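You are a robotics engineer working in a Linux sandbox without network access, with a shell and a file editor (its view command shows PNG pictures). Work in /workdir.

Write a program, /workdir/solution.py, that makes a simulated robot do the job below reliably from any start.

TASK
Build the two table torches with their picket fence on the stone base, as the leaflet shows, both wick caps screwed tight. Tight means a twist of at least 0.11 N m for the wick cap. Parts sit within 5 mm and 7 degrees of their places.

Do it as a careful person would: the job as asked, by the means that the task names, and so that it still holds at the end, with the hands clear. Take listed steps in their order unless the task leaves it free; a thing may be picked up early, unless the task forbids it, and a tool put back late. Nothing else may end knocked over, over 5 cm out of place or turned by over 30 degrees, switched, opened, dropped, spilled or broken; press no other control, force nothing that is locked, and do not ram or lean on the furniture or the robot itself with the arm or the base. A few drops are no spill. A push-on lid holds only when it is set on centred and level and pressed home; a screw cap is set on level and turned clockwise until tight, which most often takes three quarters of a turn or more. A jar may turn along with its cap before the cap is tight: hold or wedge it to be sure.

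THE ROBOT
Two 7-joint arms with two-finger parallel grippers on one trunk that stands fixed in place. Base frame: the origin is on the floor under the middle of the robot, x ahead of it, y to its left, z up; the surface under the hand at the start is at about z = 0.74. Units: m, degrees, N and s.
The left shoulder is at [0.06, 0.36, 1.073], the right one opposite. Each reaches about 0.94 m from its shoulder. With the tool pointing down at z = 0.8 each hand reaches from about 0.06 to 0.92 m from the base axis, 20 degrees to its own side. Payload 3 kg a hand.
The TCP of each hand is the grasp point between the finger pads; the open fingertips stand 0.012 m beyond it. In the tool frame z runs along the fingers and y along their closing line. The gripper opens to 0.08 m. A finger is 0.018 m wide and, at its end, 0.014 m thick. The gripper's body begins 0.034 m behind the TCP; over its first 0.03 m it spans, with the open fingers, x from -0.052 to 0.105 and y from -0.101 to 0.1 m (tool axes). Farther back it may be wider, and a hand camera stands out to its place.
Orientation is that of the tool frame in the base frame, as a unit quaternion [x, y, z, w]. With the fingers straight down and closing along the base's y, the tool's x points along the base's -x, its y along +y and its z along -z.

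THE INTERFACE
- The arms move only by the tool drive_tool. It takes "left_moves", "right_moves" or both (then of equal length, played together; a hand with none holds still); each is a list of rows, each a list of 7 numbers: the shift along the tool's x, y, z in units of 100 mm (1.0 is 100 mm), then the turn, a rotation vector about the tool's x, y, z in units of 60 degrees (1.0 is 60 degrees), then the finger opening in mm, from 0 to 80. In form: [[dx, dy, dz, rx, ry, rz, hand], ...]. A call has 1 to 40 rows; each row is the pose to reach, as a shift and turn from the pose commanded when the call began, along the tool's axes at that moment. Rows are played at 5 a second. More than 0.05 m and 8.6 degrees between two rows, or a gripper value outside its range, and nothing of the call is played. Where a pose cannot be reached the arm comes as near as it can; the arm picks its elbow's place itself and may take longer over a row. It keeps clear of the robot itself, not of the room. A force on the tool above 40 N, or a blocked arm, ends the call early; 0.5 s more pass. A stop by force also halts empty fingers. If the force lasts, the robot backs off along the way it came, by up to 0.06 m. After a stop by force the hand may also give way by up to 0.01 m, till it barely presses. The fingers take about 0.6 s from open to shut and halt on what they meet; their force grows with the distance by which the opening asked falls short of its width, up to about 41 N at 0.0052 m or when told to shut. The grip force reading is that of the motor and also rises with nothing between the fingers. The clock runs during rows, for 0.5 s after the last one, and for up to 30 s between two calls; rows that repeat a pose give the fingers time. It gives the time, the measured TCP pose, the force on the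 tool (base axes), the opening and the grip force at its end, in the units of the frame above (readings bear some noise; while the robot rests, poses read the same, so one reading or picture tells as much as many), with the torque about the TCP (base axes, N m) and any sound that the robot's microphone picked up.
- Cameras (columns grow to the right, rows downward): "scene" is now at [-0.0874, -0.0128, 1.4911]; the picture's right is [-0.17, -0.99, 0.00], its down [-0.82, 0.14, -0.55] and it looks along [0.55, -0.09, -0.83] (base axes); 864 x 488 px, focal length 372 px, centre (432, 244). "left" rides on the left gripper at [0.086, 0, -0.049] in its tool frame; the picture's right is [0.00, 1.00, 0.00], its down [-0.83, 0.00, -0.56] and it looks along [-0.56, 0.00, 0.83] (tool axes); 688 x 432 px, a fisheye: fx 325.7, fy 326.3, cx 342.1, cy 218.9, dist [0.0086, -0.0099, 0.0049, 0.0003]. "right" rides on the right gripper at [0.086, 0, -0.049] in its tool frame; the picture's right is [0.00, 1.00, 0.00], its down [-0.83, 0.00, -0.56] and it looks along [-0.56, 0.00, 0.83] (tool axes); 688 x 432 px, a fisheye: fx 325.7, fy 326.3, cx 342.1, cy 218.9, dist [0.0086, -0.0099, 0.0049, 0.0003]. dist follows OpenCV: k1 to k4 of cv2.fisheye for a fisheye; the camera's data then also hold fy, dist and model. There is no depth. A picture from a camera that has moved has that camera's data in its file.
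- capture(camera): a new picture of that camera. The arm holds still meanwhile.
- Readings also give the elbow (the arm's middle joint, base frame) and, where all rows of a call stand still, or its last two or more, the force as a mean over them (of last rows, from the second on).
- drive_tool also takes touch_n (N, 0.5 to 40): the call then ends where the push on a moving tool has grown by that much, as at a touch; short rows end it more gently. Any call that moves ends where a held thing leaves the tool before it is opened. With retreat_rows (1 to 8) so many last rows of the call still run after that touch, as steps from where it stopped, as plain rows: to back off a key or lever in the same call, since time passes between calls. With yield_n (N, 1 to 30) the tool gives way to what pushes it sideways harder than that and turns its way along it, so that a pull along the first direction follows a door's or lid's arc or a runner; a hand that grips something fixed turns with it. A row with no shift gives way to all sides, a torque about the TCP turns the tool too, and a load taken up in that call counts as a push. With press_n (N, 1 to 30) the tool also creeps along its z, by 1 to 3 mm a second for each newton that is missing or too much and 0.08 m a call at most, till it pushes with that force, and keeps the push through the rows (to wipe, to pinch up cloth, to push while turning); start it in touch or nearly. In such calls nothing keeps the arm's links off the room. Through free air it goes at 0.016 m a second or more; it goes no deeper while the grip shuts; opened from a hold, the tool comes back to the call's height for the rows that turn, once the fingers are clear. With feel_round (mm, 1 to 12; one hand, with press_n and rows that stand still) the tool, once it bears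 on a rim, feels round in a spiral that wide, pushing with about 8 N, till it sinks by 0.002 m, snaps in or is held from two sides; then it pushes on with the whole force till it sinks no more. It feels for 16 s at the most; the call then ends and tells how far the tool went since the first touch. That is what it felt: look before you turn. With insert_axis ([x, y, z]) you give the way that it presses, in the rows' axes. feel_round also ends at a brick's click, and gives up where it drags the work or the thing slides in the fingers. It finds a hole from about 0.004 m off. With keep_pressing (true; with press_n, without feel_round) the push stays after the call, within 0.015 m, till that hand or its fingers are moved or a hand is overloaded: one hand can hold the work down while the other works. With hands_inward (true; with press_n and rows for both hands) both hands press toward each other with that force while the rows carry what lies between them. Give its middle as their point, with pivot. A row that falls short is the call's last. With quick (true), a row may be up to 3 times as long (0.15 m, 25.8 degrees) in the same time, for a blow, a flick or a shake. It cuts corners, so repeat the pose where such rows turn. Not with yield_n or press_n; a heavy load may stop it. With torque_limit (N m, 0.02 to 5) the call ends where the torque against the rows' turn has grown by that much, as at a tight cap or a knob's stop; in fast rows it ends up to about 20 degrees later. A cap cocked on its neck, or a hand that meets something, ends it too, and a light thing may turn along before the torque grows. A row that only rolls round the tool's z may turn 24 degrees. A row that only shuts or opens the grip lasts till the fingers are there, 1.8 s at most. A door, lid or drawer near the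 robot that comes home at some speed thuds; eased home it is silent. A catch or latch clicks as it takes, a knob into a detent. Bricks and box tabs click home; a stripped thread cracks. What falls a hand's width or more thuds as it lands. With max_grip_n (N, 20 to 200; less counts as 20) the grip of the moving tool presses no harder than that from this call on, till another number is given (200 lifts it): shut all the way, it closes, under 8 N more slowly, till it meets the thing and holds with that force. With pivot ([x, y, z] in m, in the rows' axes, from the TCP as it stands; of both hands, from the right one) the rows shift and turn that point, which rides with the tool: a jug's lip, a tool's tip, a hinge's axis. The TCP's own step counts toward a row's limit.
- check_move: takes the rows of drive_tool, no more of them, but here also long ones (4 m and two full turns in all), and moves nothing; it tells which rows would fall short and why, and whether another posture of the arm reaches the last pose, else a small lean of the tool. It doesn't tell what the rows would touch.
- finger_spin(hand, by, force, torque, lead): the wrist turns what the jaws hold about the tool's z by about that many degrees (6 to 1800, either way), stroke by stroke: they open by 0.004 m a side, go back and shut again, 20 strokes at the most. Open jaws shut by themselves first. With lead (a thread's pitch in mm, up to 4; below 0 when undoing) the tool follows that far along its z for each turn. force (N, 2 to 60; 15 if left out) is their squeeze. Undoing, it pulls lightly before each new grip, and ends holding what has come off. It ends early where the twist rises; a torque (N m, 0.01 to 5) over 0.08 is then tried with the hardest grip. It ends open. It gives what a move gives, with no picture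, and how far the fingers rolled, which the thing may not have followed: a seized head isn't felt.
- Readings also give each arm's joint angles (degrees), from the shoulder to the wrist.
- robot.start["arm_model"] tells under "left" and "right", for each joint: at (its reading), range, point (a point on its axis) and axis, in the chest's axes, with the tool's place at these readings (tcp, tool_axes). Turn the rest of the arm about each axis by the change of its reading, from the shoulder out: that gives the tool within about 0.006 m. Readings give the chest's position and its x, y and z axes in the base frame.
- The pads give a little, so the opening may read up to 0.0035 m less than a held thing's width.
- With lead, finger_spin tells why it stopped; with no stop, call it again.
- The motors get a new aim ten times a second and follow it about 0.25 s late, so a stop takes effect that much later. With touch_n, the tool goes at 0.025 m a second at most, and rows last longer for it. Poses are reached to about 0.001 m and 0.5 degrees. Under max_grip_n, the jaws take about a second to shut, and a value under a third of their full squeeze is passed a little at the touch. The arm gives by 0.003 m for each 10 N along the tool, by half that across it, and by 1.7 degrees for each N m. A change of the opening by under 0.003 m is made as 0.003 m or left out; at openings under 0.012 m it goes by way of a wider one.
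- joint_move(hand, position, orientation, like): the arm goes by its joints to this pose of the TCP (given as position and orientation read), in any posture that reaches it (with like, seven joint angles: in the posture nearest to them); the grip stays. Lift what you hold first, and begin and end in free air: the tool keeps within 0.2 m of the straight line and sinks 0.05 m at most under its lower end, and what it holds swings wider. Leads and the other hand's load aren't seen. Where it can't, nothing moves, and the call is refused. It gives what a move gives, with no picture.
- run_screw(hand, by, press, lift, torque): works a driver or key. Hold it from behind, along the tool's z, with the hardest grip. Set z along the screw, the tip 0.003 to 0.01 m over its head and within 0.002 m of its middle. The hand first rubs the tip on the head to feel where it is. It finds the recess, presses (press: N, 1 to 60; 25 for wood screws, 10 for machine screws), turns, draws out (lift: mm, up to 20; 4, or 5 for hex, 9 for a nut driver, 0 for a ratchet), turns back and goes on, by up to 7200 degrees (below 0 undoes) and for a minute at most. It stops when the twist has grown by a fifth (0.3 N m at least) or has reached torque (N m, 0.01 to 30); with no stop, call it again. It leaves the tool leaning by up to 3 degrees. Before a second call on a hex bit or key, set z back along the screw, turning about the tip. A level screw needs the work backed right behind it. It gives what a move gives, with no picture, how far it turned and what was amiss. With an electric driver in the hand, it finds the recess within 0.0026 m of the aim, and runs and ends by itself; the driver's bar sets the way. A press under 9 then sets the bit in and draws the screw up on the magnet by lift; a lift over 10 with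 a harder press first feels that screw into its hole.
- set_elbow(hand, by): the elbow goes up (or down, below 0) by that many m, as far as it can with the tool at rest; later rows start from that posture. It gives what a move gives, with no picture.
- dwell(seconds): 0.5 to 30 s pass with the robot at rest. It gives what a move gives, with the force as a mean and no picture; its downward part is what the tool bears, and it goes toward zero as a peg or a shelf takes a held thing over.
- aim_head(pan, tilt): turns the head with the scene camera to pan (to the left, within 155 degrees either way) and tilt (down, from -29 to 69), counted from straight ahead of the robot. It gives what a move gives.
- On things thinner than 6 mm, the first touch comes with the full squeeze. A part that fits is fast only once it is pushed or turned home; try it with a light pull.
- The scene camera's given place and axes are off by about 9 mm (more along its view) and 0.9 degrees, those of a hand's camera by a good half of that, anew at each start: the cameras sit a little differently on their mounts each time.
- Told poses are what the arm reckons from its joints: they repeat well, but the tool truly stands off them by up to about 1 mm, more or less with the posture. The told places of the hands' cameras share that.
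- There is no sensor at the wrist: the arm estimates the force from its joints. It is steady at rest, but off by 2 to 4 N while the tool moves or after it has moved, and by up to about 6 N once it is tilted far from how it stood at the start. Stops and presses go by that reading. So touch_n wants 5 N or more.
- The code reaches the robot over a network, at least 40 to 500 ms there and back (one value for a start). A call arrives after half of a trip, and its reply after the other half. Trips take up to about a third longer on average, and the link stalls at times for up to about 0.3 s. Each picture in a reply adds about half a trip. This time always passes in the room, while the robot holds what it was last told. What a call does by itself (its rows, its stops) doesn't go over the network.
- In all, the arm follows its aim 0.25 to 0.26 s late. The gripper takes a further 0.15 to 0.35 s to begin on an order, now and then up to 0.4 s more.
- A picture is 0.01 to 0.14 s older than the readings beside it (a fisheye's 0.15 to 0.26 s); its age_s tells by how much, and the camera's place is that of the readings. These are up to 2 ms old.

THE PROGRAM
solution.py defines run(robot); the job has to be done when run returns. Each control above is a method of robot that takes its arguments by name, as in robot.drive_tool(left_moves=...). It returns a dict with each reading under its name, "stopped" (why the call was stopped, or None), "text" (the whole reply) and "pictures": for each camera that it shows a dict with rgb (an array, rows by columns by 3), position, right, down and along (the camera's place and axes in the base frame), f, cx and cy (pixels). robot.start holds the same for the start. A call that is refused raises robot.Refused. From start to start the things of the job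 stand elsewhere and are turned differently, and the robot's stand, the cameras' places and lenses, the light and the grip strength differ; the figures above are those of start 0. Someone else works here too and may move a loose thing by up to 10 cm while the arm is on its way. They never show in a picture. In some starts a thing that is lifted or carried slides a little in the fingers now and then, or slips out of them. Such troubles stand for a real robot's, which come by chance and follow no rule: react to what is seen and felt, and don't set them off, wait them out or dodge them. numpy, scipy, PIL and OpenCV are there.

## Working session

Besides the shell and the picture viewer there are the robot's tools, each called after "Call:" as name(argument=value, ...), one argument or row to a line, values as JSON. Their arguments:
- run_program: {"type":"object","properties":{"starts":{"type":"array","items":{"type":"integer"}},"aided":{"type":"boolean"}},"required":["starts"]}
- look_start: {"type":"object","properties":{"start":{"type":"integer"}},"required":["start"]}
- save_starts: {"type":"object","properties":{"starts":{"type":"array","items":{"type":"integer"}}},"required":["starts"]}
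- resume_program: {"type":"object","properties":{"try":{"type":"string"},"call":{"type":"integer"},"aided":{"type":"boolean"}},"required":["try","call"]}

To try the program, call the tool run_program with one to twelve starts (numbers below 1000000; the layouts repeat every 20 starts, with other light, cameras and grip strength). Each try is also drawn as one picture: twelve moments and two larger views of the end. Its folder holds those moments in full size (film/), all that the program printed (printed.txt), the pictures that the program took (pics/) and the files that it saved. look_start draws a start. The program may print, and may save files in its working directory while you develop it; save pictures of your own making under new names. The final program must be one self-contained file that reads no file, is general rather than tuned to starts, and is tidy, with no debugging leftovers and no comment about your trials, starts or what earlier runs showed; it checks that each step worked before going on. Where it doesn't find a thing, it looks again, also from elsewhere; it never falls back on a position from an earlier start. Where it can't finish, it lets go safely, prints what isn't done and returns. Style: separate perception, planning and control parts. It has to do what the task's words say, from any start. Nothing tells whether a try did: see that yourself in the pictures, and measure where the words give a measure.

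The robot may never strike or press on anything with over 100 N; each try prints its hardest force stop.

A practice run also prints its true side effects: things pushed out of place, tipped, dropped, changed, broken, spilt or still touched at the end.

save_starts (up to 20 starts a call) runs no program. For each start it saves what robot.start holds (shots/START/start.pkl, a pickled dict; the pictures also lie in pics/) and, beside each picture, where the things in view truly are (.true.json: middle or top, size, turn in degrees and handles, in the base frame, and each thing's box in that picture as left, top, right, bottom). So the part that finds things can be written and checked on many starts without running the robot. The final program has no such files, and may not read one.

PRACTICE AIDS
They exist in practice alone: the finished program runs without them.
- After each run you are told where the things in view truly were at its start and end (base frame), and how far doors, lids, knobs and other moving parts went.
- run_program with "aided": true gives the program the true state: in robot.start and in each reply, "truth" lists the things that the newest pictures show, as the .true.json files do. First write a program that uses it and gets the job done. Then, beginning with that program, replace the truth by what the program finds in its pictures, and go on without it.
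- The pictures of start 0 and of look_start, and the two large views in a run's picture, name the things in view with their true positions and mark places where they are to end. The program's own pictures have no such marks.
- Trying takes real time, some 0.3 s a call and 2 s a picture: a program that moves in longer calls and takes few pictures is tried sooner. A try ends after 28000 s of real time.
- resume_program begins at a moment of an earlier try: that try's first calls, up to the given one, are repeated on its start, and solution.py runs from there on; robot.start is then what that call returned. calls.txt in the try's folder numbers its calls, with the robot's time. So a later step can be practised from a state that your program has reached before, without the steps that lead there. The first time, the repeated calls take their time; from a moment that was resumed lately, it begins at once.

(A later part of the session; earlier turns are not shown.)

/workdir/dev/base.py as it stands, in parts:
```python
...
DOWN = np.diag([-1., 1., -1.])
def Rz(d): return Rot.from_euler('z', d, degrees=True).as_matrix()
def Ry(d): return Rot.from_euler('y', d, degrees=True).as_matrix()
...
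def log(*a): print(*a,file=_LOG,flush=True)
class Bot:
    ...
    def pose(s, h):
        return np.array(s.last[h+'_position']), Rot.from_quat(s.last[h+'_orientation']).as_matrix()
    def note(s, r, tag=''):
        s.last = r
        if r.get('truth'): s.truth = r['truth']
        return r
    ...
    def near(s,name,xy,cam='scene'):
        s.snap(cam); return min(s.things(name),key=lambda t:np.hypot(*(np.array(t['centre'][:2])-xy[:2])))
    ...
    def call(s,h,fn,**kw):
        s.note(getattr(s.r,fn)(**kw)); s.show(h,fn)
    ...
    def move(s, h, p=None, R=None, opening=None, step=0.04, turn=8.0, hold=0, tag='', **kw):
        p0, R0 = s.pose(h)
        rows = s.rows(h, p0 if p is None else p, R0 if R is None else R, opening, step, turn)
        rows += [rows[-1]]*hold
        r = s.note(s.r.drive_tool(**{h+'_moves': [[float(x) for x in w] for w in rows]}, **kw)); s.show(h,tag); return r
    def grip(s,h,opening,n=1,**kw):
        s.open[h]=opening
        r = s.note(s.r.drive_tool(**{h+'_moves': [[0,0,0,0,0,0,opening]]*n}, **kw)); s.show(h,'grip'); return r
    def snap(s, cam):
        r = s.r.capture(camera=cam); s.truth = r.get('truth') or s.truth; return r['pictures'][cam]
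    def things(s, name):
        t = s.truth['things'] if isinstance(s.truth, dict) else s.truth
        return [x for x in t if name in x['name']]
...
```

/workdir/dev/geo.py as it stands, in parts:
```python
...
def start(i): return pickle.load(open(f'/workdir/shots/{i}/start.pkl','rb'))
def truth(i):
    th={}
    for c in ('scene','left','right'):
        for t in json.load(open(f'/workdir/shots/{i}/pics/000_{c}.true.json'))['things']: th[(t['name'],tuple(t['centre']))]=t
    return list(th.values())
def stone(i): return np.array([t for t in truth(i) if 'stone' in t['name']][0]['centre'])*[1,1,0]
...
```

View /workdir/view/a.png

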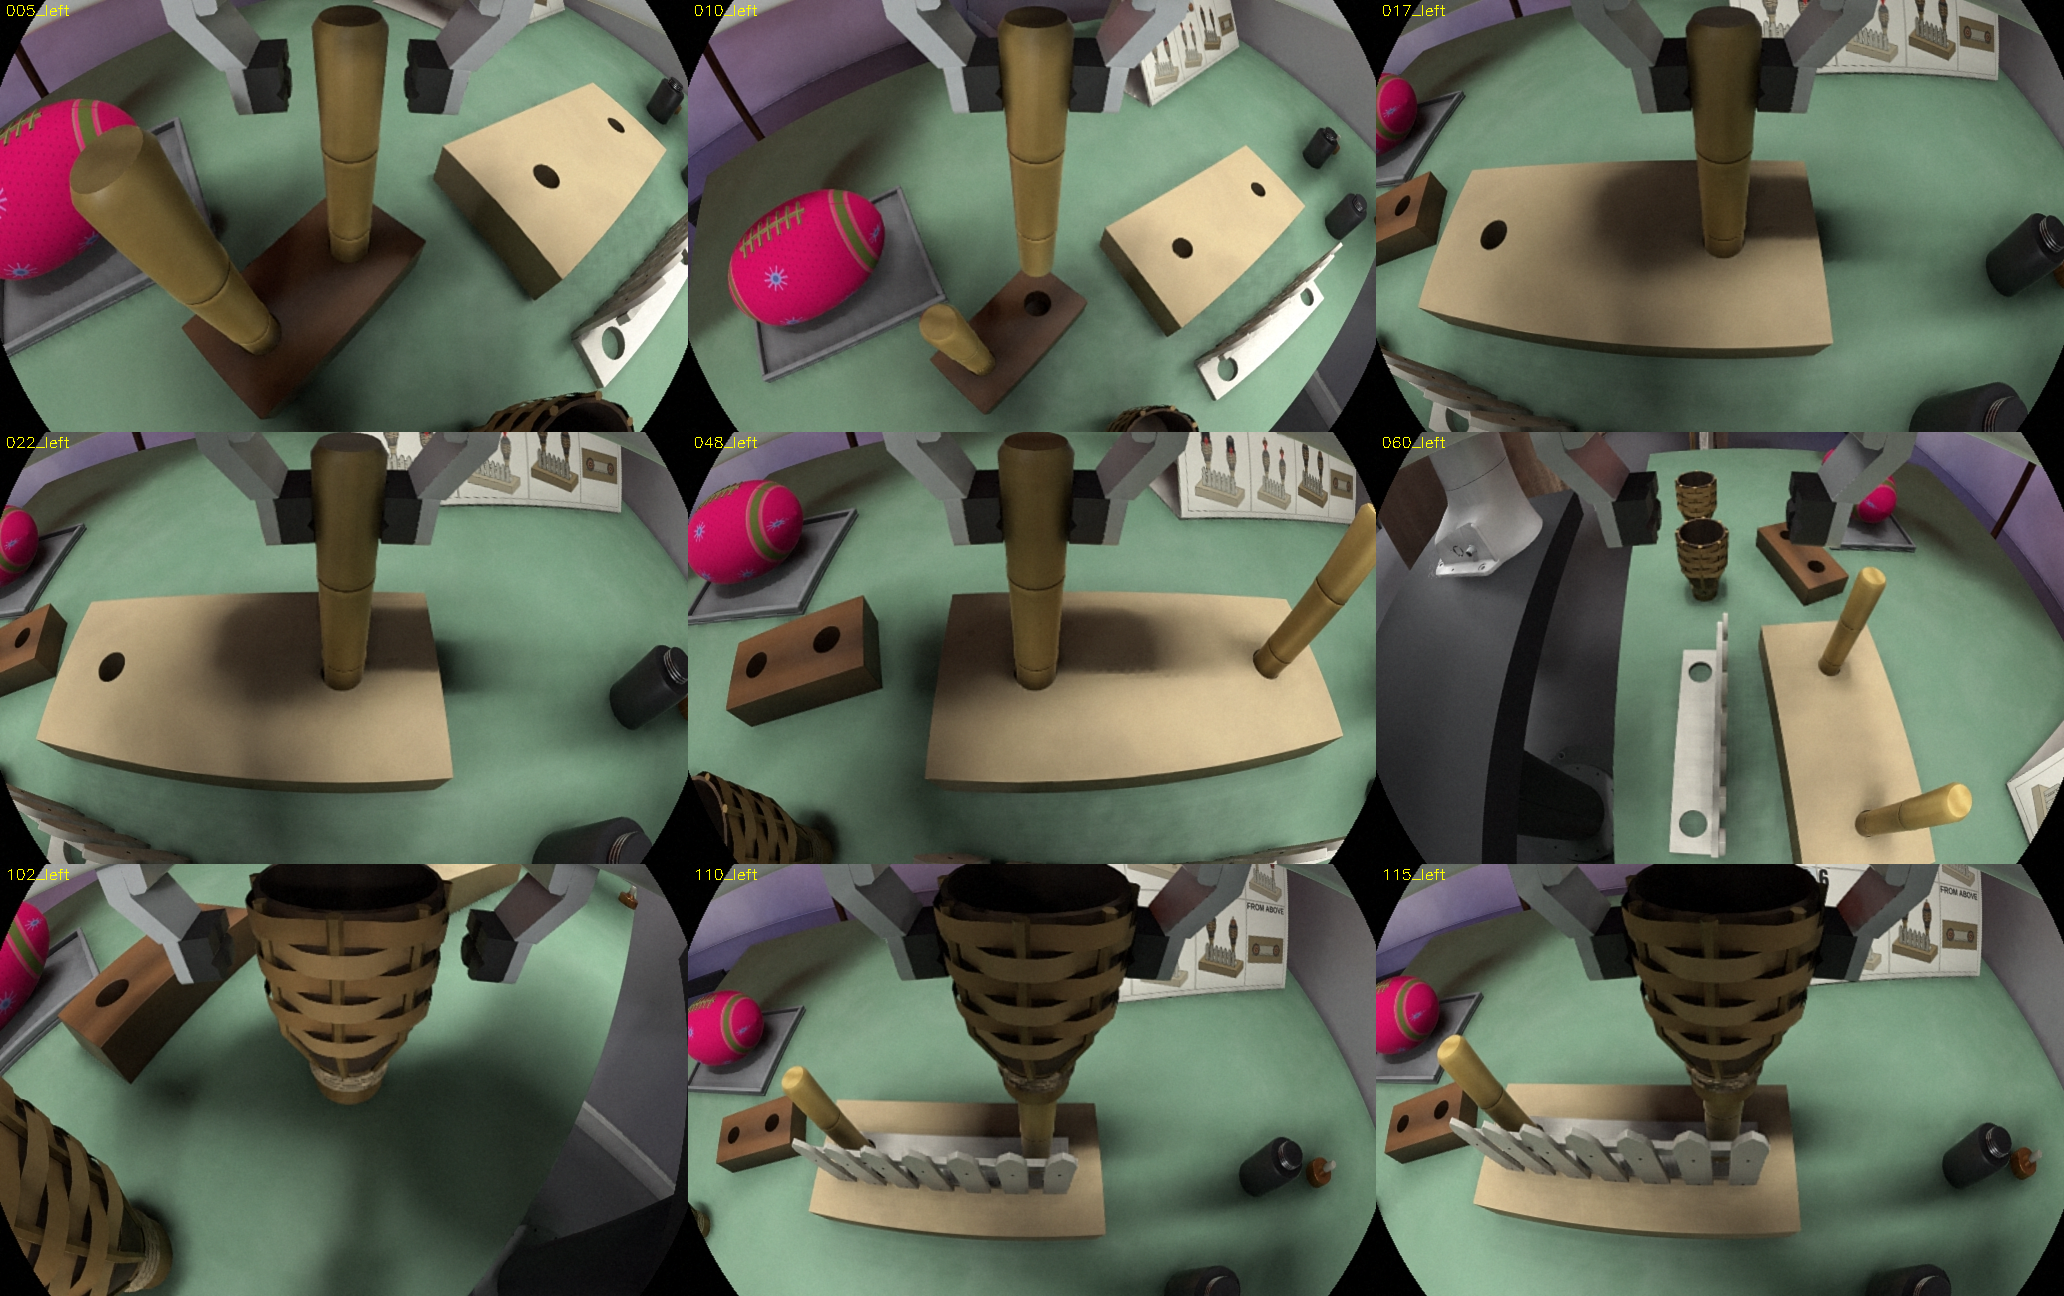

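View /workdir/view/b.png

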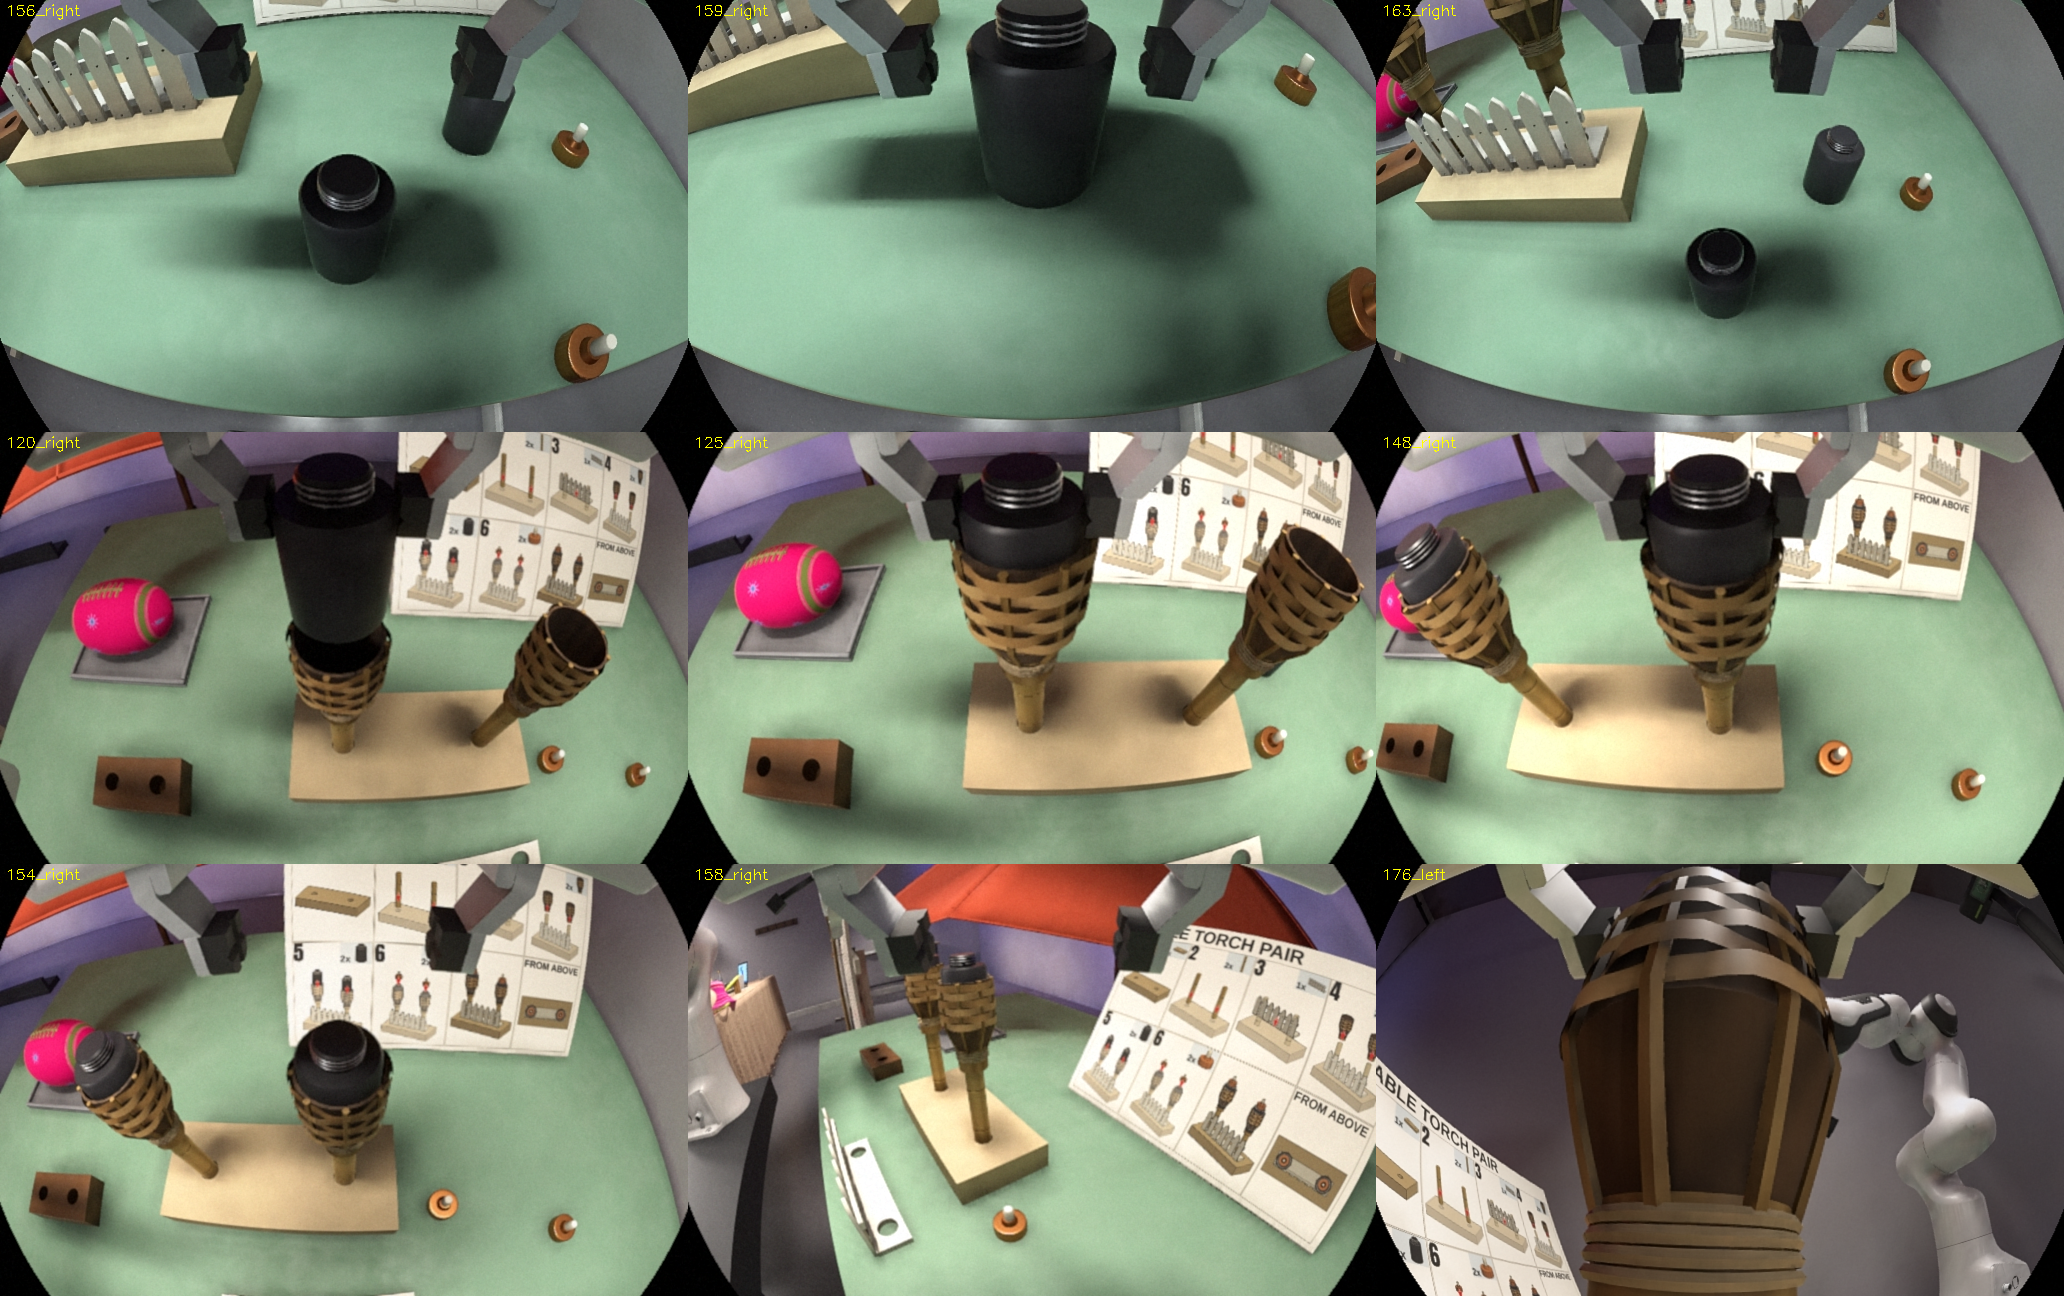

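```bash
cd /workdir; for r in runs/0*; do echo $r $(stat -c %y $r | cut -c12-19) calls $(wc -l < $r/calls.txt) pics $(ls $r/pics | grep -c png) $(tail -1 $r/calls.txt | cut -c1-80); done; cat runs/002_start18/printed.txt | cut -c1-400 | head -30; grep -h "TRUTH" runs/005_start3/log.txt runs/006_start3/log.txt runs/007_start3/log.txt runs/008_start10/log.txt 2>/dev/null | cut -c1-220 | head -50
```

```text
runs/002_start18 12:23:58 calls pics 3
runs/003_start0 12:25:10 calls 3 pics 4 3 3.6 s capture
runs/004_start0 12:28:22 calls 77 pics 27 77 91.6 s drive_tool
runs/005_start3 12:35:40 calls 67 pics 32 67 102.4 s capture
runs/006_start3 12:45:30 calls 169 pics 47 169 216.4 s capture
runs/007_start3 12:52:23 calls 185 pics 23 185 236.5 s capture
runs/008_start10 13:00:12 calls 148 pics 29 148 197.1 s capture
runs/009_start10 13:09:51 calls 162 pics 14 162 275.2 s capture
runs/010_start10 13:22:59 calls 171 pics 20 171 285.2 s capture
runs/011_start10 13:34:32 calls 181 pics 6 181 424.1 s capture
   TRUTH [('cane', [0.507, 0.246, 0.816], -71.0, 0), ('cane', [0.527, 0.187, 0.917], -71.0, 0)]
   TRUTH [('cane', [0.507, 0.246, 0.816], -71.0, 0), ('cane', [0.5, -0.09, 0.856], -41.0, 0)]
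   TRUTH [('cane', [0.507, 0.246, 0.816], -71.0, 0), ('cane', [0.5, -0.09, 0.856], -41.0, 0)]
   TRUTH [('cane', [0.507, 0.246, 0.816], -71.0, 0), ('cane', [0.5, -0.09, 0.818], -41.0, 0)]
   TRUTH [('cane', [0.507, 0.246, 0.816], -71.0, 0), ('cane', [0.5, -0.091, 0.818], -33.0, 0)]
   TRUTH [('cane', [0.507, 0.246, 0.816], -71.0, 0), ('cane', [0.501, -0.092, 0.818], -33.0, 1)]
   TRUTH [('cane', [0.507, 0.246, 0.816], -71.0, 0), ('cane', [0.5, -0.092, 0.818], -33.0, 1)]
   TRUTH [('cane', [0.507, 0.246, 0.816], -71.0, 0), ('cane', [0.5, -0.09, 0.818], -34.0, 0)]
   TRUTH [('cane', [0.507, 0.246, 0.917], -71.0, 0), ('cane', [0.5, -0.09, 0.818], -34.0, 0)]
   TRUTH [('cane', [0.501, 0.051, 0.856], -41.0, 0), ('cane', [0.5, -0.09, 0.818], -34.0, 0)]
   TRUTH [('cane', [0.501, 0.051, 0.856], -41.0, 0), ('cane', [0.5, -0.09, 0.818], -34.0, 0)]
   TRUTH [('cane', [0.501, 0.05, 0.818], -41.0, 0), ('cane', [0.5, -0.09, 0.818], -34.0, 0)]
   TRUTH [('cane', [0.501, 0.049, 0.818], -33.0, 1), ('cane', [0.5, -0.09, 0.818], -34.0, 0)]
   TRUTH [('cane', [0.502, 0.049, 0.818], -33.0, 2), ('cane', [0.5, -0.09, 0.818], -34.0, 0)]
   TRUTH [('cane', [0.502, 0.049, 0.818], -34.0, 2), ('cane', [0.5, -0.09, 0.818], -34.0, 0)]
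   TRUTH [('cane', [0.5, 0.05, 0.818], -34.0, 0), ('cane', [0.5, -0.09, 0.818], -34.0, 0)]
   TRUTH [('fence', [0.382, 0.001, 0.779], 84.0, 1)]
   TRUTH [('fence', [0.382, 0.002, 0.828], 84.0, 2)]
   TRUTH [('fence', [0.415, -0.002, 0.947], -90.0, 2)]
   TRUTH [('fence', [0.415, -0.002, 0.947], -90.0, 2)]
   TRUTH [('fence', [0.499, -0.021, 0.947], -90.0, 2)]
   TRUTH [('fence', [0.498, -0.021, 0.947], -90.0, 2)]
   TRUTH [('fence', [0.5, -0.021, 0.933], -90.0, 2)]
   TRUTH [('fence', [0.5, -0.02, 0.898], -90.0, 2)]
   TRUTH [('fence', [0.5, -0.021, 0.816], -90.0, 2)]
   TRUTH [('cane', [0.502, 0.05, 0.818], -34.0, 2), ('cane', [0.501, -0.09, 0.818], -34.0, 1), ('holder', [0.517, 0.216, 0.755], -71.0, 0)]
   TRUTH [('fence', [0.498, -0.02, 0.815], -90.0, 0)]
   TRUTH [('fence', [0.498, -0.02, 0.815], -90.0, 0)]
   TRUTH [('basket', [0.396, 0.181, 0.784], -142.0, 0), ('basket', [0.394, 0.297, 0.784], -5.0, 0)]
   TRUTH [('basket', [0.395, 0.183, 0.964], -142.0, 0), ('basket', [0.394, 0.297, 0.784], -5.0, 0)]
   TRUTH [('basket', [0.499, -0.089, 0.939], -97.0, 0), ('basket', [0.394, 0.297, 0.784], -5.0, 0)]
   TRUTH [('basket', [0.5, -0.09, 0.91], -97.0, 0), ('basket', [0.394, 0.297, 0.784], -5.0, 0)]
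   TRUTH [('basket', [0.501, -0.091, 0.91], -97.0, 0), ('basket', [0.394, 0.297, 0.784], -5.0, 0)]
   TRUTH [('basket', [0.501, -0.091, 0.91], -105.0, 1), ('basket', [0.394, 0.297, 0.784], -5.0, 0)]
   TRUTH [('basket', [0.498, -0.09, 0.913], -105.0, 1), ('basket', [0.394, 0.297, 0.784], -5.0, 0)]
   TRUTH [('cane', [0.502, 0.05, 0.818], -35.0, 1), ('cane', [0.499, -0.09, 0.818], -37.0, 1)]
   TRUTH [('basket', [0.501, -0.09, 0.91], -105.0, 0), ('basket', [0.394, 0.297, 0.784], -5.0, 0)]
   TRUTH [('basket', [0.501, -0.09, 0.91], -105.0, 0), ('basket', [0.394, 0.298, 0.784], -4.0, 0)]
   TRUTH [('basket', [0.501, -0.09, 0.91], -105.0, 0), ('basket', [0.395, 0.298, 0.963], -4.0, 0)]
   TRUTH [('basket', [0.501, -0.09, 0.91], -105.0, 0), ('basket', [0.5, 0.05, 0.94], 40.0, 0)]
   TRUTH [('basket', [0.501, -0.09, 0.91], -105.0, 0), ('basket', [0.5, 0.05, 0.91], 40.0, 0)]
   TRUTH [('basket', [0.501, -0.09, 0.91], -105.0, 0), ('basket', [0.501, 0.05, 0.91], 40.0, 0)]
   TRUTH [('basket', [0.501, -0.09, 0.91], -105.0, 0), ('basket', [0.502, 0.05, 0.909], 44.0, 1)]
   TRUTH [('basket', [0.501, -0.09, 0.91], -105.0, 0), ('basket', [0.499, 0.05, 0.912], 44.0, 1)]
   TRUTH [('cane', [0.5, 0.05, 0.818], -33.0, 1), ('cane', [0.5, -0.09, 0.818], -37.0, 0)]
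   TRUTH [('basket', [0.501, -0.09, 0.91], -105.0, 0), ('basket', [0.501, 0.05, 0.91], 44.0, 0)]
   TRUTH [('canister', [0.484, -0.308, 0.773], 120.0, 0), ('canister', [0.389, -0.215, 0.773], -81.0, 0)]
   TRUTH [('canister', [0.484, -0.308, 0.773], 120.0, 0), ('canister', [0.385, -0.211, 0.773], -73.0, 0)]
   TRUTH [('canister', [0.484, -0.308, 0.773], 120.0, 0), ('canister', [0.385, -0.211, 0.773], -73.0, 0)]
   TRUTH [('canister', [0.484, -0.308, 0.773], 120.0, 0), ('canister', [0.385, -0.211, 0.773], -73.0, 0)]bash: runs/002_start18/calls.txt: No such file or directory
tail: cannot open 'runs/002_start18/calls.txt' for reading: No such file or directory
cat: runs/002_start18/printed.txt: No such file or directory
```

```bash
cd /workdir; python -c "
import sys; sys.path.insert(0,'dev')
from geo import *
for i in range(20):
    T=truth(i); s=stone(i); st=start(i)
    def f(n): return ' '.join('(%.2f,%.2f)'%tuple(np.array(t['centre'][:2])-s[:2]) for t in T if n in t['name'])
    S=[t for t in T if 'stone' in t['name']][0]
    F=[t for t in T if 'fence' in t['name']][0]
    print(i,S['centre'],'F',f('fence'),F['yaw'],'C',f('cane'),'B',f('basket'),'K',f('canister'),'P',f('cap'),'L',f('leaflet'), 'hands',np.round(st['left_position'],2),np.round(st['right_position'],2))
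print(set(t['name'] for i in range(20) for t in truth(i)))
print(truth(0)[0])
"
```

```text
0 [0.45, -0.02, 0.758] F (-0.13,0.09) -76.0 C (-0.05,0.31) (-0.05,0.24) (-0.05,0.28) B (-0.13,0.30) (0.09,0.24) K (0.10,-0.22) (-0.07,-0.27) P (-0.09,-0.39) (0.04,-0.37) L (0.28,-0.24) hands [0.45 0.18 1.03] [ 0.63 -0.24  1.01]
1 [0.45, 0.03, 0.758] F (-0.15,0.01) 94.0 C (-0.02,0.26) (-0.04,0.20) (-0.03,0.23) B (-0.03,0.40) (-0.14,0.26) K (-0.03,-0.18) (-0.14,-0.21) P (0.06,-0.25) (-0.11,-0.15) L (0.30,-0.22) hands [0.43 0.34 1.05] [ 0.55 -0.15  1.05]
2 [0.6, 0.03, 0.758] F (-0.10,0.01) -86.0 C (-0.02,0.31) (-0.01,0.25) (-0.02,0.28) B (-0.13,0.22) (-0.10,0.44) K (-0.06,-0.23) (-0.07,-0.34) P (0.10,-0.24) (0.01,-0.22) L (0.31,-0.29) hands [0.5  0.21 1.02] [ 0.53 -0.26  1.01]
3 [0.5, -0.02, 0.758] F (-0.12,0.02) 84.0 C (0.01,0.27) (0.03,0.20) (0.02,0.24) B (-0.10,0.20) (-0.11,0.32) K (-0.02,-0.29) (-0.11,-0.20) P (-0.03,-0.38) (-0.18,-0.32) L (0.33,-0.27) hands [0.54 0.19 1.06] [ 0.62 -0.28  1.02]
4 [0.6, 0.03, 0.758] F (-0.13,-0.13) 100.0 C (-0.01,0.24) (-0.01,0.17) (-0.01,0.20) B (-0.10,0.17) (-0.05,0.36) K (0.17,0.07) (0.07,-0.24) P (-0.11,-0.34) (-0.13,-0.28) L (0.34,-0.23) hands [0.52 0.21 1.05] [ 0.58 -0.31  1.06]
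5 [0.45, -0.02, 0.758] F (-0.13,0.00) -83.0 C (0.12,0.21) (0.14,0.15) (0.13,0.18) B (0.02,0.41) (-0.05,0.25) K (-0.00,-0.23) (0.07,-0.27) P (0.10,-0.14) (-0.07,-0.31) L (0.29,-0.29) hands [0.57 0.22 1.04] [ 0.47 -0.22  1.08]
6 [0.6, 0.03, 0.758] F (-0.12,-0.05) -84.0 C (0.00,0.25) (0.01,0.18) (0.01,0.21) B (-0.13,0.20) (-0.05,0.39) K (-0.05,-0.25) (-0.16,-0.28) P (0.03,-0.27) (-0.09,-0.34) L (0.24,-0.30) hands [0.53 0.21 1.06] [ 0.55 -0.29  1.08]
7 [0.55, -0.02, 0.758] F (-0.17,0.01) -96.0 C (-0.00,0.27) (0.00,0.20) (0.00,0.23) B (-0.10,0.28) (-0.13,0.38) K (0.02,-0.22) (0.12,-0.22) P (-0.10,0.09) (-0.10,0.01) L  hands [0.49 0.24 1.06] [ 0.5  -0.16  1.08]
8 [0.55, 0.03, 0.758] F (-0.14,-0.12) -97.0 C (-0.11,0.21) (-0.13,0.15) (-0.12,0.18) B (-0.02,0.26) (-0.02,0.41) K (-0.17,-0.30) (0.03,-0.26) P (-0.09,-0.26) (-0.05,-0.32) L (0.25,-0.21) hands [0.53 0.17 0.99] [ 0.57 -0.24  1.07]
9 [0.5, 0.03, 0.758] F (-0.14,-0.12) -115.0 C (-0.01,0.26) (0.03,0.21) (0.01,0.23) B (-0.10,0.32) (0.02,0.36) K (-0.03,-0.40) (0.10,-0.19) P (0.12,0.02) (-0.04,-0.29) L (0.28,-0.23) hands [0.58 0.34 1.08] [ 0.53 -0.15  1.03]
10 [0.5, 0.03, 0.758] F (-0.14,0.02) -83.0 C (-0.06,0.33) (-0.06,0.26) (-0.06,0.30) B (-0.01,0.18) (-0.15,0.21) K (-0.01,-0.40) (0.07,-0.20) P (-0.03,-0.17) (-0.07,-0.32) L (0.28,-0.21) hands [0.58 0.26 1.01] [ 0.61 -0.28  1.  ]
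11 [0.55, -0.02, 0.758] F (-0.13,-0.01) -88.0 C (0.11,0.17) (0.12,0.11) (0.12,0.14) B (-0.15,0.22) (-0.03,0.33) K (-0.06,-0.23) (0.01,-0.26) P (0.04,-0.18) (-0.12,-0.15) L (0.27,-0.18) hands [0.65 0.21 1.  ] [ 0.58 -0.35  0.99]
12 [0.5, 0.03, 0.758] F (-0.13,-0.08) 71.0 C (-0.01,0.25) (-0.01,0.18) (-0.01,0.21) B (-0.15,0.09) (-0.11,0.20) K (-0.05,-0.41) (-0.05,-0.23) P (0.06,-0.19) (-0.04,-0.31) L (0.31,-0.28) hands [0.58 0.26 1.06] [ 0.55 -0.29  1.04]
13 [0.55, 0.03, 0.758] F (-0.12,-0.10) -100.0 C (-0.02,0.26) (-0.04,0.20) (-0.03,0.23) B (0.12,0.08) (0.00,0.36) K (0.09,-0.24) (-0.03,-0.29) P (-0.03,-0.17) (0.12,-0.17) L (0.28,-0.27) hands [0.56 0.27 1.09] [ 0.55 -0.28  1.08]
14 [0.6, 0.03, 0.758] F (-0.12,-0.12) -82.0 C (0.04,0.23) (0.08,0.18) (0.06,0.21) B (0.00,0.36) (-0.10,0.34) K (0.02,-0.33) (0.01,-0.25) P (-0.09,-0.29) (-0.15,-0.33) L (0.30,-0.28) hands [0.52 0.16 1.01] [ 0.52 -0.21  1.03]
15 [0.55, -0.02, 0.758] F (-0.13,-0.01) -82.0 C (0.03,0.24) (0.01,0.17) (0.02,0.21) B (-0.12,0.24) (-0.01,0.38) K (0.08,-0.16) (-0.09,-0.40) P (-0.16,-0.24) (0.08,-0.32) L (0.31,-0.23) hands [0.55 0.2  1.09] [ 0.51 -0.26  1.  ]
16 [0.6, 0.03, 0.758] F (-0.12,-0.03) -96.0 C (0.02,0.30) (0.01,0.24) (0.01,0.27) B (-0.08,0.27) (-0.15,0.17) K (0.00,-0.21) (-0.12,-0.40) P (-0.15,-0.28) (0.03,-0.32) L (0.31,-0.26) hands [0.57 0.29 0.99] [ 0.6 -0.3  1. ]
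17 [0.5, 0.03, 0.758] F (-0.12,-0.13) 79.0 C (-0.02,0.33) (-0.01,0.26) (-0.01,0.30) B (0.16,0.14) (-0.11,0.29) K (0.07,-0.31) (-0.06,-0.39) P (0.04,-0.17) (0.01,-0.29) L (0.24,-0.26) hands [0.52 0.13 1.  ] [ 0.62 -0.26  1.07]
18 [0.75, -0.02, 0.758] F (-0.11,0.01) -99.0 C (0.01,0.29) (0.03,0.22) (0.02,0.26) B (-0.13,0.22) (-0.12,0.32) K (-0.02,-0.25) (-0.15,-0.24) P (-0.03,-0.18) (-0.11,-0.16) L  hands [0.53 0.19 1.08] [ 0.62 -0.25  1.03]
19 [0.6, 0.03, 0.758] F (-0.15,0.05) -94.0 C (0.02,0.26) (0.02,0.19) (0.02,0.22) B (0.01,0.40) (-0.09,0.26) K (-0.08,-0.19) (0.09,-0.21) P (-0.05,-0.32) (-0.03,-0.43) L (0.31,-0.23) hands [0.59 0.24 1.05] [ 0.51 -0.21  1.04]
{'torch canister', 'torch base stone', 'small picket fence', 'cane holder', 'bamboo cane', 'wick cap', 'pink rugby ball', 'leaflet', 'torch basket'}
{'name': 'small picket fence', 'centre': [0.316, 0.067, 0.779], 'size': [0.19, 0.043, 0.078], 'yaw': -76.0, 'tilt': 0, 'foot_top_z': [0.74, 0.818], 'box': [549, -114, 604, -79]}
```

```bash
cd /workdir; sed -n '/^def run/,$p' solution.py; tail -12 runs/011_start10/calls.txt; cut -c1-260 runs/010_start10/log.txt | head -90; ls runs/011_start10 runs/011_start10/pics
```

```text
def run(robot):
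    b = Bot(robot); L='left'; Rr='right'; b.open[L]=0
    h=np.array([0.5005,0.0995])
    def tt():
        b.snap(Rr)
        log('  T',[(t['name'].split()[-1],t['centre'],t['yaw'],t['tilt']) for t in b.things('wick')+b.things('canister') if np.hypot(t['centre'][0]-h[0],t['centre'][1]-h[1])<0.02])
    for by,tq in ((90,0.15),(90,0.15),(180,0.15),(180,0.15),(60,0.15),(60,0.25)):
        b.call(Rr,'finger_spin',hand=Rr,by=by,torque=tq,lead=2.5,force=20); log('   L',b.last['left_wrist_torque'],b.last['left_wrist_force']); tt()
    log(b.last['text'])
170 323.9 s finger_spin
171 324.1 s capture
172 345.8 s finger_spin
173 346.0 s capture
174 370.8 s finger_spin
175 371.1 s capture
176 392.0 s finger_spin
177 392.2 s capture
178 405.2 s finger_spin
179 405.4 s capture
180 423.9 s finger_spin
181 424.1 s capture
[177.3]  r p=[ 0.4997 -0.0403  1.04  ] yaw=0.2 z=[-0.002  0.006] F=[-0.7, -2.6, -0.2] Tz=-0.09 w=0.0646 g=0.1
[179.5]  r p=[ 0.4247 -0.2849  1.0398] yaw=-0.1 z=[0.    0.004] F=[1.5, -0.2, -2.7] Tz=-0.03 w=0.0545 g=0.1
[181.4]  r p=[ 0.4263 -0.2879  0.8015] yaw=-0.2 z=[-0.002  0.002] F=[0.2, -2.3, 0.4] Tz=0.1 w=0.0545 g=0.0
[183.1]  r p=[ 0.4264 -0.2859  0.7594] yaw=-0.2 z=[0.    0.002] F=[0.7, -0.2, 0.3] Tz=0.11 w=0.0545 g=0.1
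[184.7] grip r p=[ 0.4264 -0.286   0.7591] yaw=-0.2 z=[0.    0.002] F=[0.6, -0.8, 2.3] Tz=0.09 w=0.0312 g=26.0
[188.2]  r p=[ 0.4256 -0.2855  1.0299] yaw=-0.2 z=[0. 0.] F=[0.7, -1.8, -2.2] Tz=0.08 w=0.0312 g=26.1
   TRUTH [('cap', [0.472, -0.141, 0.756], 149.0, 0), ('cap', [0.426, -0.285, 1.027], -84.0, 0)]
[191.6] J l p=[0.4702 0.2199 1.02  ] yaw=-90.2 z=[-0.003  0.   ] F=[-2.8, 2.5, 1.0] Tz=0.12 w=0.0597 g=0.0 j=[28, -16, -9, 144, -3, 52, -69] e=[0.06 0.38 1.4 ]
[193.6] J l p=[0.4902 0.1896 1.0007] yaw=-89.8 z=[ 0.002 -0.709] F=[-1.9, 3.4, 0.7] Tz=-0.08 w=0.0597 g=0.1 j=[40, -10, -30, 145, 55, 50, -120] e=[0.1  0.38 1.4 ]
[195.6] J l p=[0.4999 0.17   0.9654] yaw=-123.7 z=[-0.002 -1.   ] F=[-0.5, 3.1, -1.3] Tz=0.13 w=0.0597 g=0.2 j=[34, 19, -37, 139, 93, 100, -154] e=[0.22 0.31 1.35]
[197.4] J l p=[0.5006 0.1404 0.9657] yaw=26.5 z=[-0.002 -1.   ] F=[-1.3, 3.8, 0.2] Tz=0.0 w=0.0557 g=0.0 j=[35, 18, -34, 139, 97, 98, -154] e=[0.22 0.3  1.35]
[200.0] J l p=[0.5005 0.1017 0.9653] yaw=135.1 z=[ 0.005 -1.   ] F=[-0.6, 3.1, 1.3] Tz=0.0 w=0.0557 g=0.0 j=[38, 18, -31, 139, 102, 95, -154] e=[0.22 0.29 1.35]
[202.4] grip l p=[0.5004 0.102  0.9654] yaw=-179.8 z=[ 0.006 -1.   ] F=[-0.6, 3.4, 1.1] Tz=0.01 w=0.0409 g=26.1
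  T [('cane', [0.5, 0.1, 0.818], -53.0, 0), ('canister', [0.501, 0.1, 0.944], 122.0, 0), ('basket', [0.5, 0.1, 0.91], 33.0, 0)]
[205.9]  r p=[ 0.4703 -0.0507  1.039 ] yaw=-0.2 z=[0.    0.002] F=[-0.5, -0.4, -0.6] Tz=0.11 w=0.0312 g=26.1
[207.7] J r p=[0.5011 0.0991 1.0303] yaw=-0.2 z=[0.    0.002] F=[2.7, -1.1, -1.8] Tz=0.25 w=0.0312 g=26.3 j=[25, 19, 24, 102, -8, 61, 52] e=[ 0.2  -0.26  1.35]
[209.3]  r p=[0.5002 0.1006 1.0072] yaw=-0.2 z=[0.    0.002] F=[1.3, -1.2, -2.5] Tz=0.2 w=0.0312 g=26.3
  T [('cane', [0.5, 0.1, 0.818], -53.0, 0), ('canister', [0.501, 0.099, 0.944], 122.0, 0), ('basket', [0.5, 0.1, 0.91], 33.0, 0), ('cap', [0.5, 0.1, 1.004], -84.0, 0)]
[212.8] touch r p=[0.5006 0.1004 0.9936] yaw=-0.2 z=[0.    0.002] F=[1.5, 0.1, -1.4] Tz=0.19 w=0.0312 g=26.3
      ['stopped in row 10 (right hand): the force on the tool changed by as much as was asked']
  T [('cane', [0.5, 0.1, 0.818], -53.0, 0), ('canister', [0.501, 0.1, 0.943], 122.0, 0), ('basket', [0.5, 0.1, 0.91], 33.0, 0), ('cap', [0.501, 0.1, 0.99], -84.0, 0)]
[230.1] finger_spin r p=[0.5021 0.0997 0.9927] yaw=-0.3 z=[-0.002  0.002] F=[0.0, -2.4, -0.6] Tz=0.26 w=0.0479 g=0.1
      ['fingers rolled: 180.0', 'strokes: 2']
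[230.1]  l p=[0.5004 0.1031 0.9653] yaw=108.6 z=[ 0.005 -1.   ] F=[-1.2, 4.7, 0.8] Tz=0.02 w=0.0407 g=25.7
      ['fingers rolled: 180.0', 'strokes: 2']
  T [('cane', [0.5, 0.1, 0.818], -53.0, 0), ('canister', [0.501, 0.101, 0.943], 122.0, 1), ('basket', [0.5, 0.101, 0.91], 33.0, 1), ('cap', [0.501, 0.101, 0.989], 96.0, 1)]
[248.0] finger_spin r p=[0.5009 0.0996 0.9918] yaw=-0.2 z=[0.002 0.002] F=[0.8, -3.1, -1.7] Tz=0.21 w=0.0477 g=0.1
      ['fingers rolled: 180.0', 'strokes: 2']
[248.0]  l p=[0.5005 0.1033 0.9654] yaw=135.1 z=[ 0.004 -1.   ] F=[0.1, 6.6, 2.2] Tz=-0.11 w=0.0407 g=25.6
      ['fingers rolled: 180.0', 'strokes: 2']
  T [('cane', [0.5, 0.1, 0.818], -53.0, 1), ('canister', [0.501, 0.101, 0.944], 122.0, 0), ('basket', [0.5, 0.101, 0.91], 33.0, 0), ('cap', [0.501, 0.101, 0.988], -83.0, 0)]
[266.3] finger_spin r p=[0.5006 0.0993 0.9905] yaw=-0.1 z=[0.004 0.01 ] F=[0.8, -2.8, -1.9] Tz=0.23 w=0.0477 g=0.0
      ['fingers rolled: 180.0', 'strokes: 2']
[266.3]  l p=[0.5003 0.1032 0.9654] yaw=116.7 z=[ 0.006 -1.   ] F=[-0.3, 6.0, 2.2] Tz=-0.12 w=0.0407 g=26.0
      ['fingers rolled: 180.0', 'strokes: 2']
  T [('cane', [0.5, 0.1, 0.818], -53.0, 0), ('canister', [0.501, 0.101, 0.944], 122.0, 0), ('basket', [0.5, 0.101, 0.91], 33.0, 0), ('cap', [0.501, 0.101, 0.986], 97.0, 0)]
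[284.7] finger_spin r p=[0.5011 0.099  0.9898] yaw=-0.2 z=[0.    0.012] F=[2.7, -1.7, -2.0] Tz=0.08 w=0.0477 g=0.1
      ['fingers rolled: 180.0', 'strokes: 2']
[284.7]  l p=[0.5002 0.1029 0.9654] yaw=135.1 z=[ 0.004 -1.   ] F=[-1.4, 3.9, 1.7] Tz=-0.09 w=0.0407 g=26.0
      ['fingers rolled: 180.0', 'strokes: 2']
  T [('cane', [0.5, 0.1, 0.818], -53.0, 0), ('canister', [0.501, 0.1, 0.944], 122.0, 0), ('basket', [0.5, 0.101, 0.91], 33.0, 0), ('cap', [0.501, 0.1, 0.985], -83.0, 0)]
runs/011_start10:
calls.txt
film
film.png
log.txt
pics
printed.txt
solution.py

runs/011_start10/pics:
208_right.json
208_right.png
211_right.json
211_right.png
214_right.json
214_right.png
217_right.json
217_right.png
219_right.json
219_right.png
222_right.json
222_right.png
```

```bash
cd /workdir; cat > dev/exp.py <<'E'
def run(robot):
    b = Bot(robot); L='left'; Rr='right'; b.open[L]=0; b.open[Rr]=48
    def tt(h,cam):
        b.snap(cam)
        log('  T',[(t['name'].split()[-1],t['centre'],t['yaw'],t['tilt']) for t in b.things('wick')+b.things('canister')+b.things('basket') if np.hypot(t['centre'][0]-h[0],t['centre'][1]-h[1])<0.02])
    def curve(h,o,xy,n,step):
        b.grip(h,0,3); 
        for k in range(n):
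            r=b.note(robot.drive_tool(**{h+'_moves':[[0,0,0,0,0,step/60,0]]*3})); p,R=b.pose(h)
            log('   step',k,'yaw %.1f'%np.degrees(np.arctan2(-R[1,0],-R[0,0])),'Tz',r[h+'_wrist_torque'][2],'oT',r[o+'_wrist_torque'][2],'F',r[h+'_wrist_force'],r['stopped'],[l for l in r['text'].split('\n') if 'sound' in l or 'crack' in l])
            if k%4==3: tt(xy,h)
        b.grip(h,48,3); log('  oT',b.last[o+'_wrist_torque']); tt(xy,h)
    h=np.array([0.5005,0.0995]); g=np.array([0.5,-0.04])
    log(str(robot.check_move(right_moves=[[0,0,-0.5,0,0,0,48],[-5,0,-0.5,0,0,0,48]])))
    curve(Rr,L,h,12,3)
    p,R=b.pose(Rr); b.move(Rr,p+[0,0,0.06]); b.move(Rr,[0.45,-0.16,1.05],Rz(90)@DOWN,opening=50,tag='J')
    b.grip(L,60,2); p,R=b.pose(L); b.move(L,p+[0,0.06,0],tag='J'); b.move(L,[0.47,0.22,1.0],Rz(-90)@Ry(-45)@DOWN,tag='J'); b.move(L,[0.42,0.26,1.05],Rz(-90)@DOWN,tag='J'); b.move(L,[0.42,0.26,1.05],Rz(-45)@DOWN,tag='J')
    tt(h,'scene')
    c=np.array(b.near('wick',np.array([0.472,-0.141]))['centre'])
    b.move(Rr,[c[0],c[1],1.05]); b.move(Rr,[c[0],c[1],0.82],tag='J'); b.snap(Rr); b.move(Rr,[c[0],c[1],0.76],step=0.01); b.grip(Rr,0,2); b.snap(Rr); b.move(Rr,[c[0],c[1],1.03]); b.snap(Rr)
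    t=b.near('wick',c); log(t); off=np.array(t['centre'])-b.pose(Rr)[0]
    k=np.array(b.near('canister',g)['centre']); log(k,off)
    b.move(Rr,[k[0],k[1]-0.05,1.03],Rz(45)@DOWN); b.snap(Rr)
    for e in (0.004,0.003,0.002,0.001,0):
        b.move(Rr,[k[0]+e,k[1],1.012]); b.move(Rr,[k[0]+e,k[1],1.003]); b.move(Rr,[k[0]+e,k[1],0.988],step=0.0015,touch_n=5,tag='touch%.3f'%e); tt(g,Rr)
        if b.pose(Rr)[0][2]<0.9945: break
        b.move(Rr,b.pose(Rr)[0]+[0,0,0.01])
    b.grip(Rr,50,2); tt(g,Rr); b.move(Rr,b.pose(Rr)[0]+[0,0,0.05]); tt(g,Rr)
    b.move(Rr,[0.47,-0.17,1.03],Rz(90)@DOWN,tag='J'); b.move(Rr,[0.49,-0.13,1.0],Rz(90)@Ry(-45)@DOWN,tag='J'); H=Rz(90)@Ry(-90)@DOWN
    b.move(Rr,[0.5,-0.11,0.9655],H,opening=56,tag='J'); b.snap(Rr); k=np.array(b.near('canister',g)['centre'])
    b.move(Rr,[k[0],k[1]-0.003,0.9655],step=0.01,tag='J'); b.grip(Rr,0,2); tt(g,'scene')
    b.move(L,[k[0],k[1]+0.03,1.05],Rz(-45)@DOWN,opening=48,tag='J'); tt(g,L); b.move(L,[k[0],k[1],1.03],tag='J'); b.move(L,[k[0],k[1],0.993],step=0.01,tag='J')
    for by in (720,720,360):
        b.call(L,'finger_spin',hand=L,by=by,torque=0.15,lead=2.5,force=20); log('   R',b.last['right_wrist_torque'],b.last['right_wrist_force']); tt(g,L)
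        if 'twist' in b.last['text']: break
    curve(L,Rr,g,8,3)
    b.move(L,b.pose(L)[0]+[0,0,0.06]); b.grip(Rr,60,2); b.move(Rr,b.pose(Rr)[0]+[0,-0.06,0]); tt(g,L); tt(h,'scene')
E
cat dev/base.py dev/exp.py > solution.py
```

```text
(no output)
```

Call:
resume_program(
  try="011_start10",
  call=176,
  aided=true,
)

```text
start 10: the program ran to its end; ended at 573 s after 92 calls; force stops 0; side effects: none; picture: runs/012_start10/film.png
truly, at the start (base frame, m): small picket fence middle [0.365, 0.051, 0.779], turned -83.0 degrees; bamboo cane middle [0.436, 0.358, 0.816], turned -83.0 degrees; torch basket middle [0.486, 0.212, 0.784], turned 98.0 degrees; torch canister middle [0.492, -0.368, 0.773], turned 122.0 degrees; bamboo cane middle [0.444, 0.294, 0.816], turned -83.0 degrees; torch basket middle [0.351, 0.243, 0.784], turned -12.0 degrees; torch canister middle [0.571, -0.171, 0.773], turned -79.0 degrees; wick cap middle [0.472, -0.141, 0.756], turned 149.0 degrees; wick cap middle [0.426, -0.286, 0.756], turned -84.0 degrees; leaflet middle [0.776, -0.177, 0.873], turned -92.0 degrees; pink rugby ball middle [0.65, 0.41, 0.796], turned -87.0 degrees; cane holder middle [0.44, 0.326, 0.755], turned -83.0 degrees; torch base stone middle [0.5, 0.03, 0.758], turned -90.0 degrees
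truly, at the end (base frame, m): small picket fence middle [0.357, -0.013, 0.779], turned -87.0 degrees; bamboo cane middle [0.5, 0.1, 0.818], turned -54.0 degrees; torch basket middle [0.5, -0.041, 0.91], turned 141.0 degrees; torch canister middle [0.501, 0.101, 0.944], turned 121.0 degrees; bamboo cane middle [0.5, -0.04, 0.818], turned -54.0 degrees; torch basket middle [0.5, 0.1, 0.91], turned 32.0 degrees; torch canister middle [0.5, -0.04, 0.944], turned -79.0 degrees; wick cap middle [0.5, -0.04, 0.983], turned 104.0 degrees; wick cap middle [0.501, 0.101, 0.983], turned -85.0 degrees; torch base stone middle [0.5, 0.03, 0.758], turned -90.0 degrees; leaflet middle [0.776, -0.177, 0.873], turned -92.0 degrees
```

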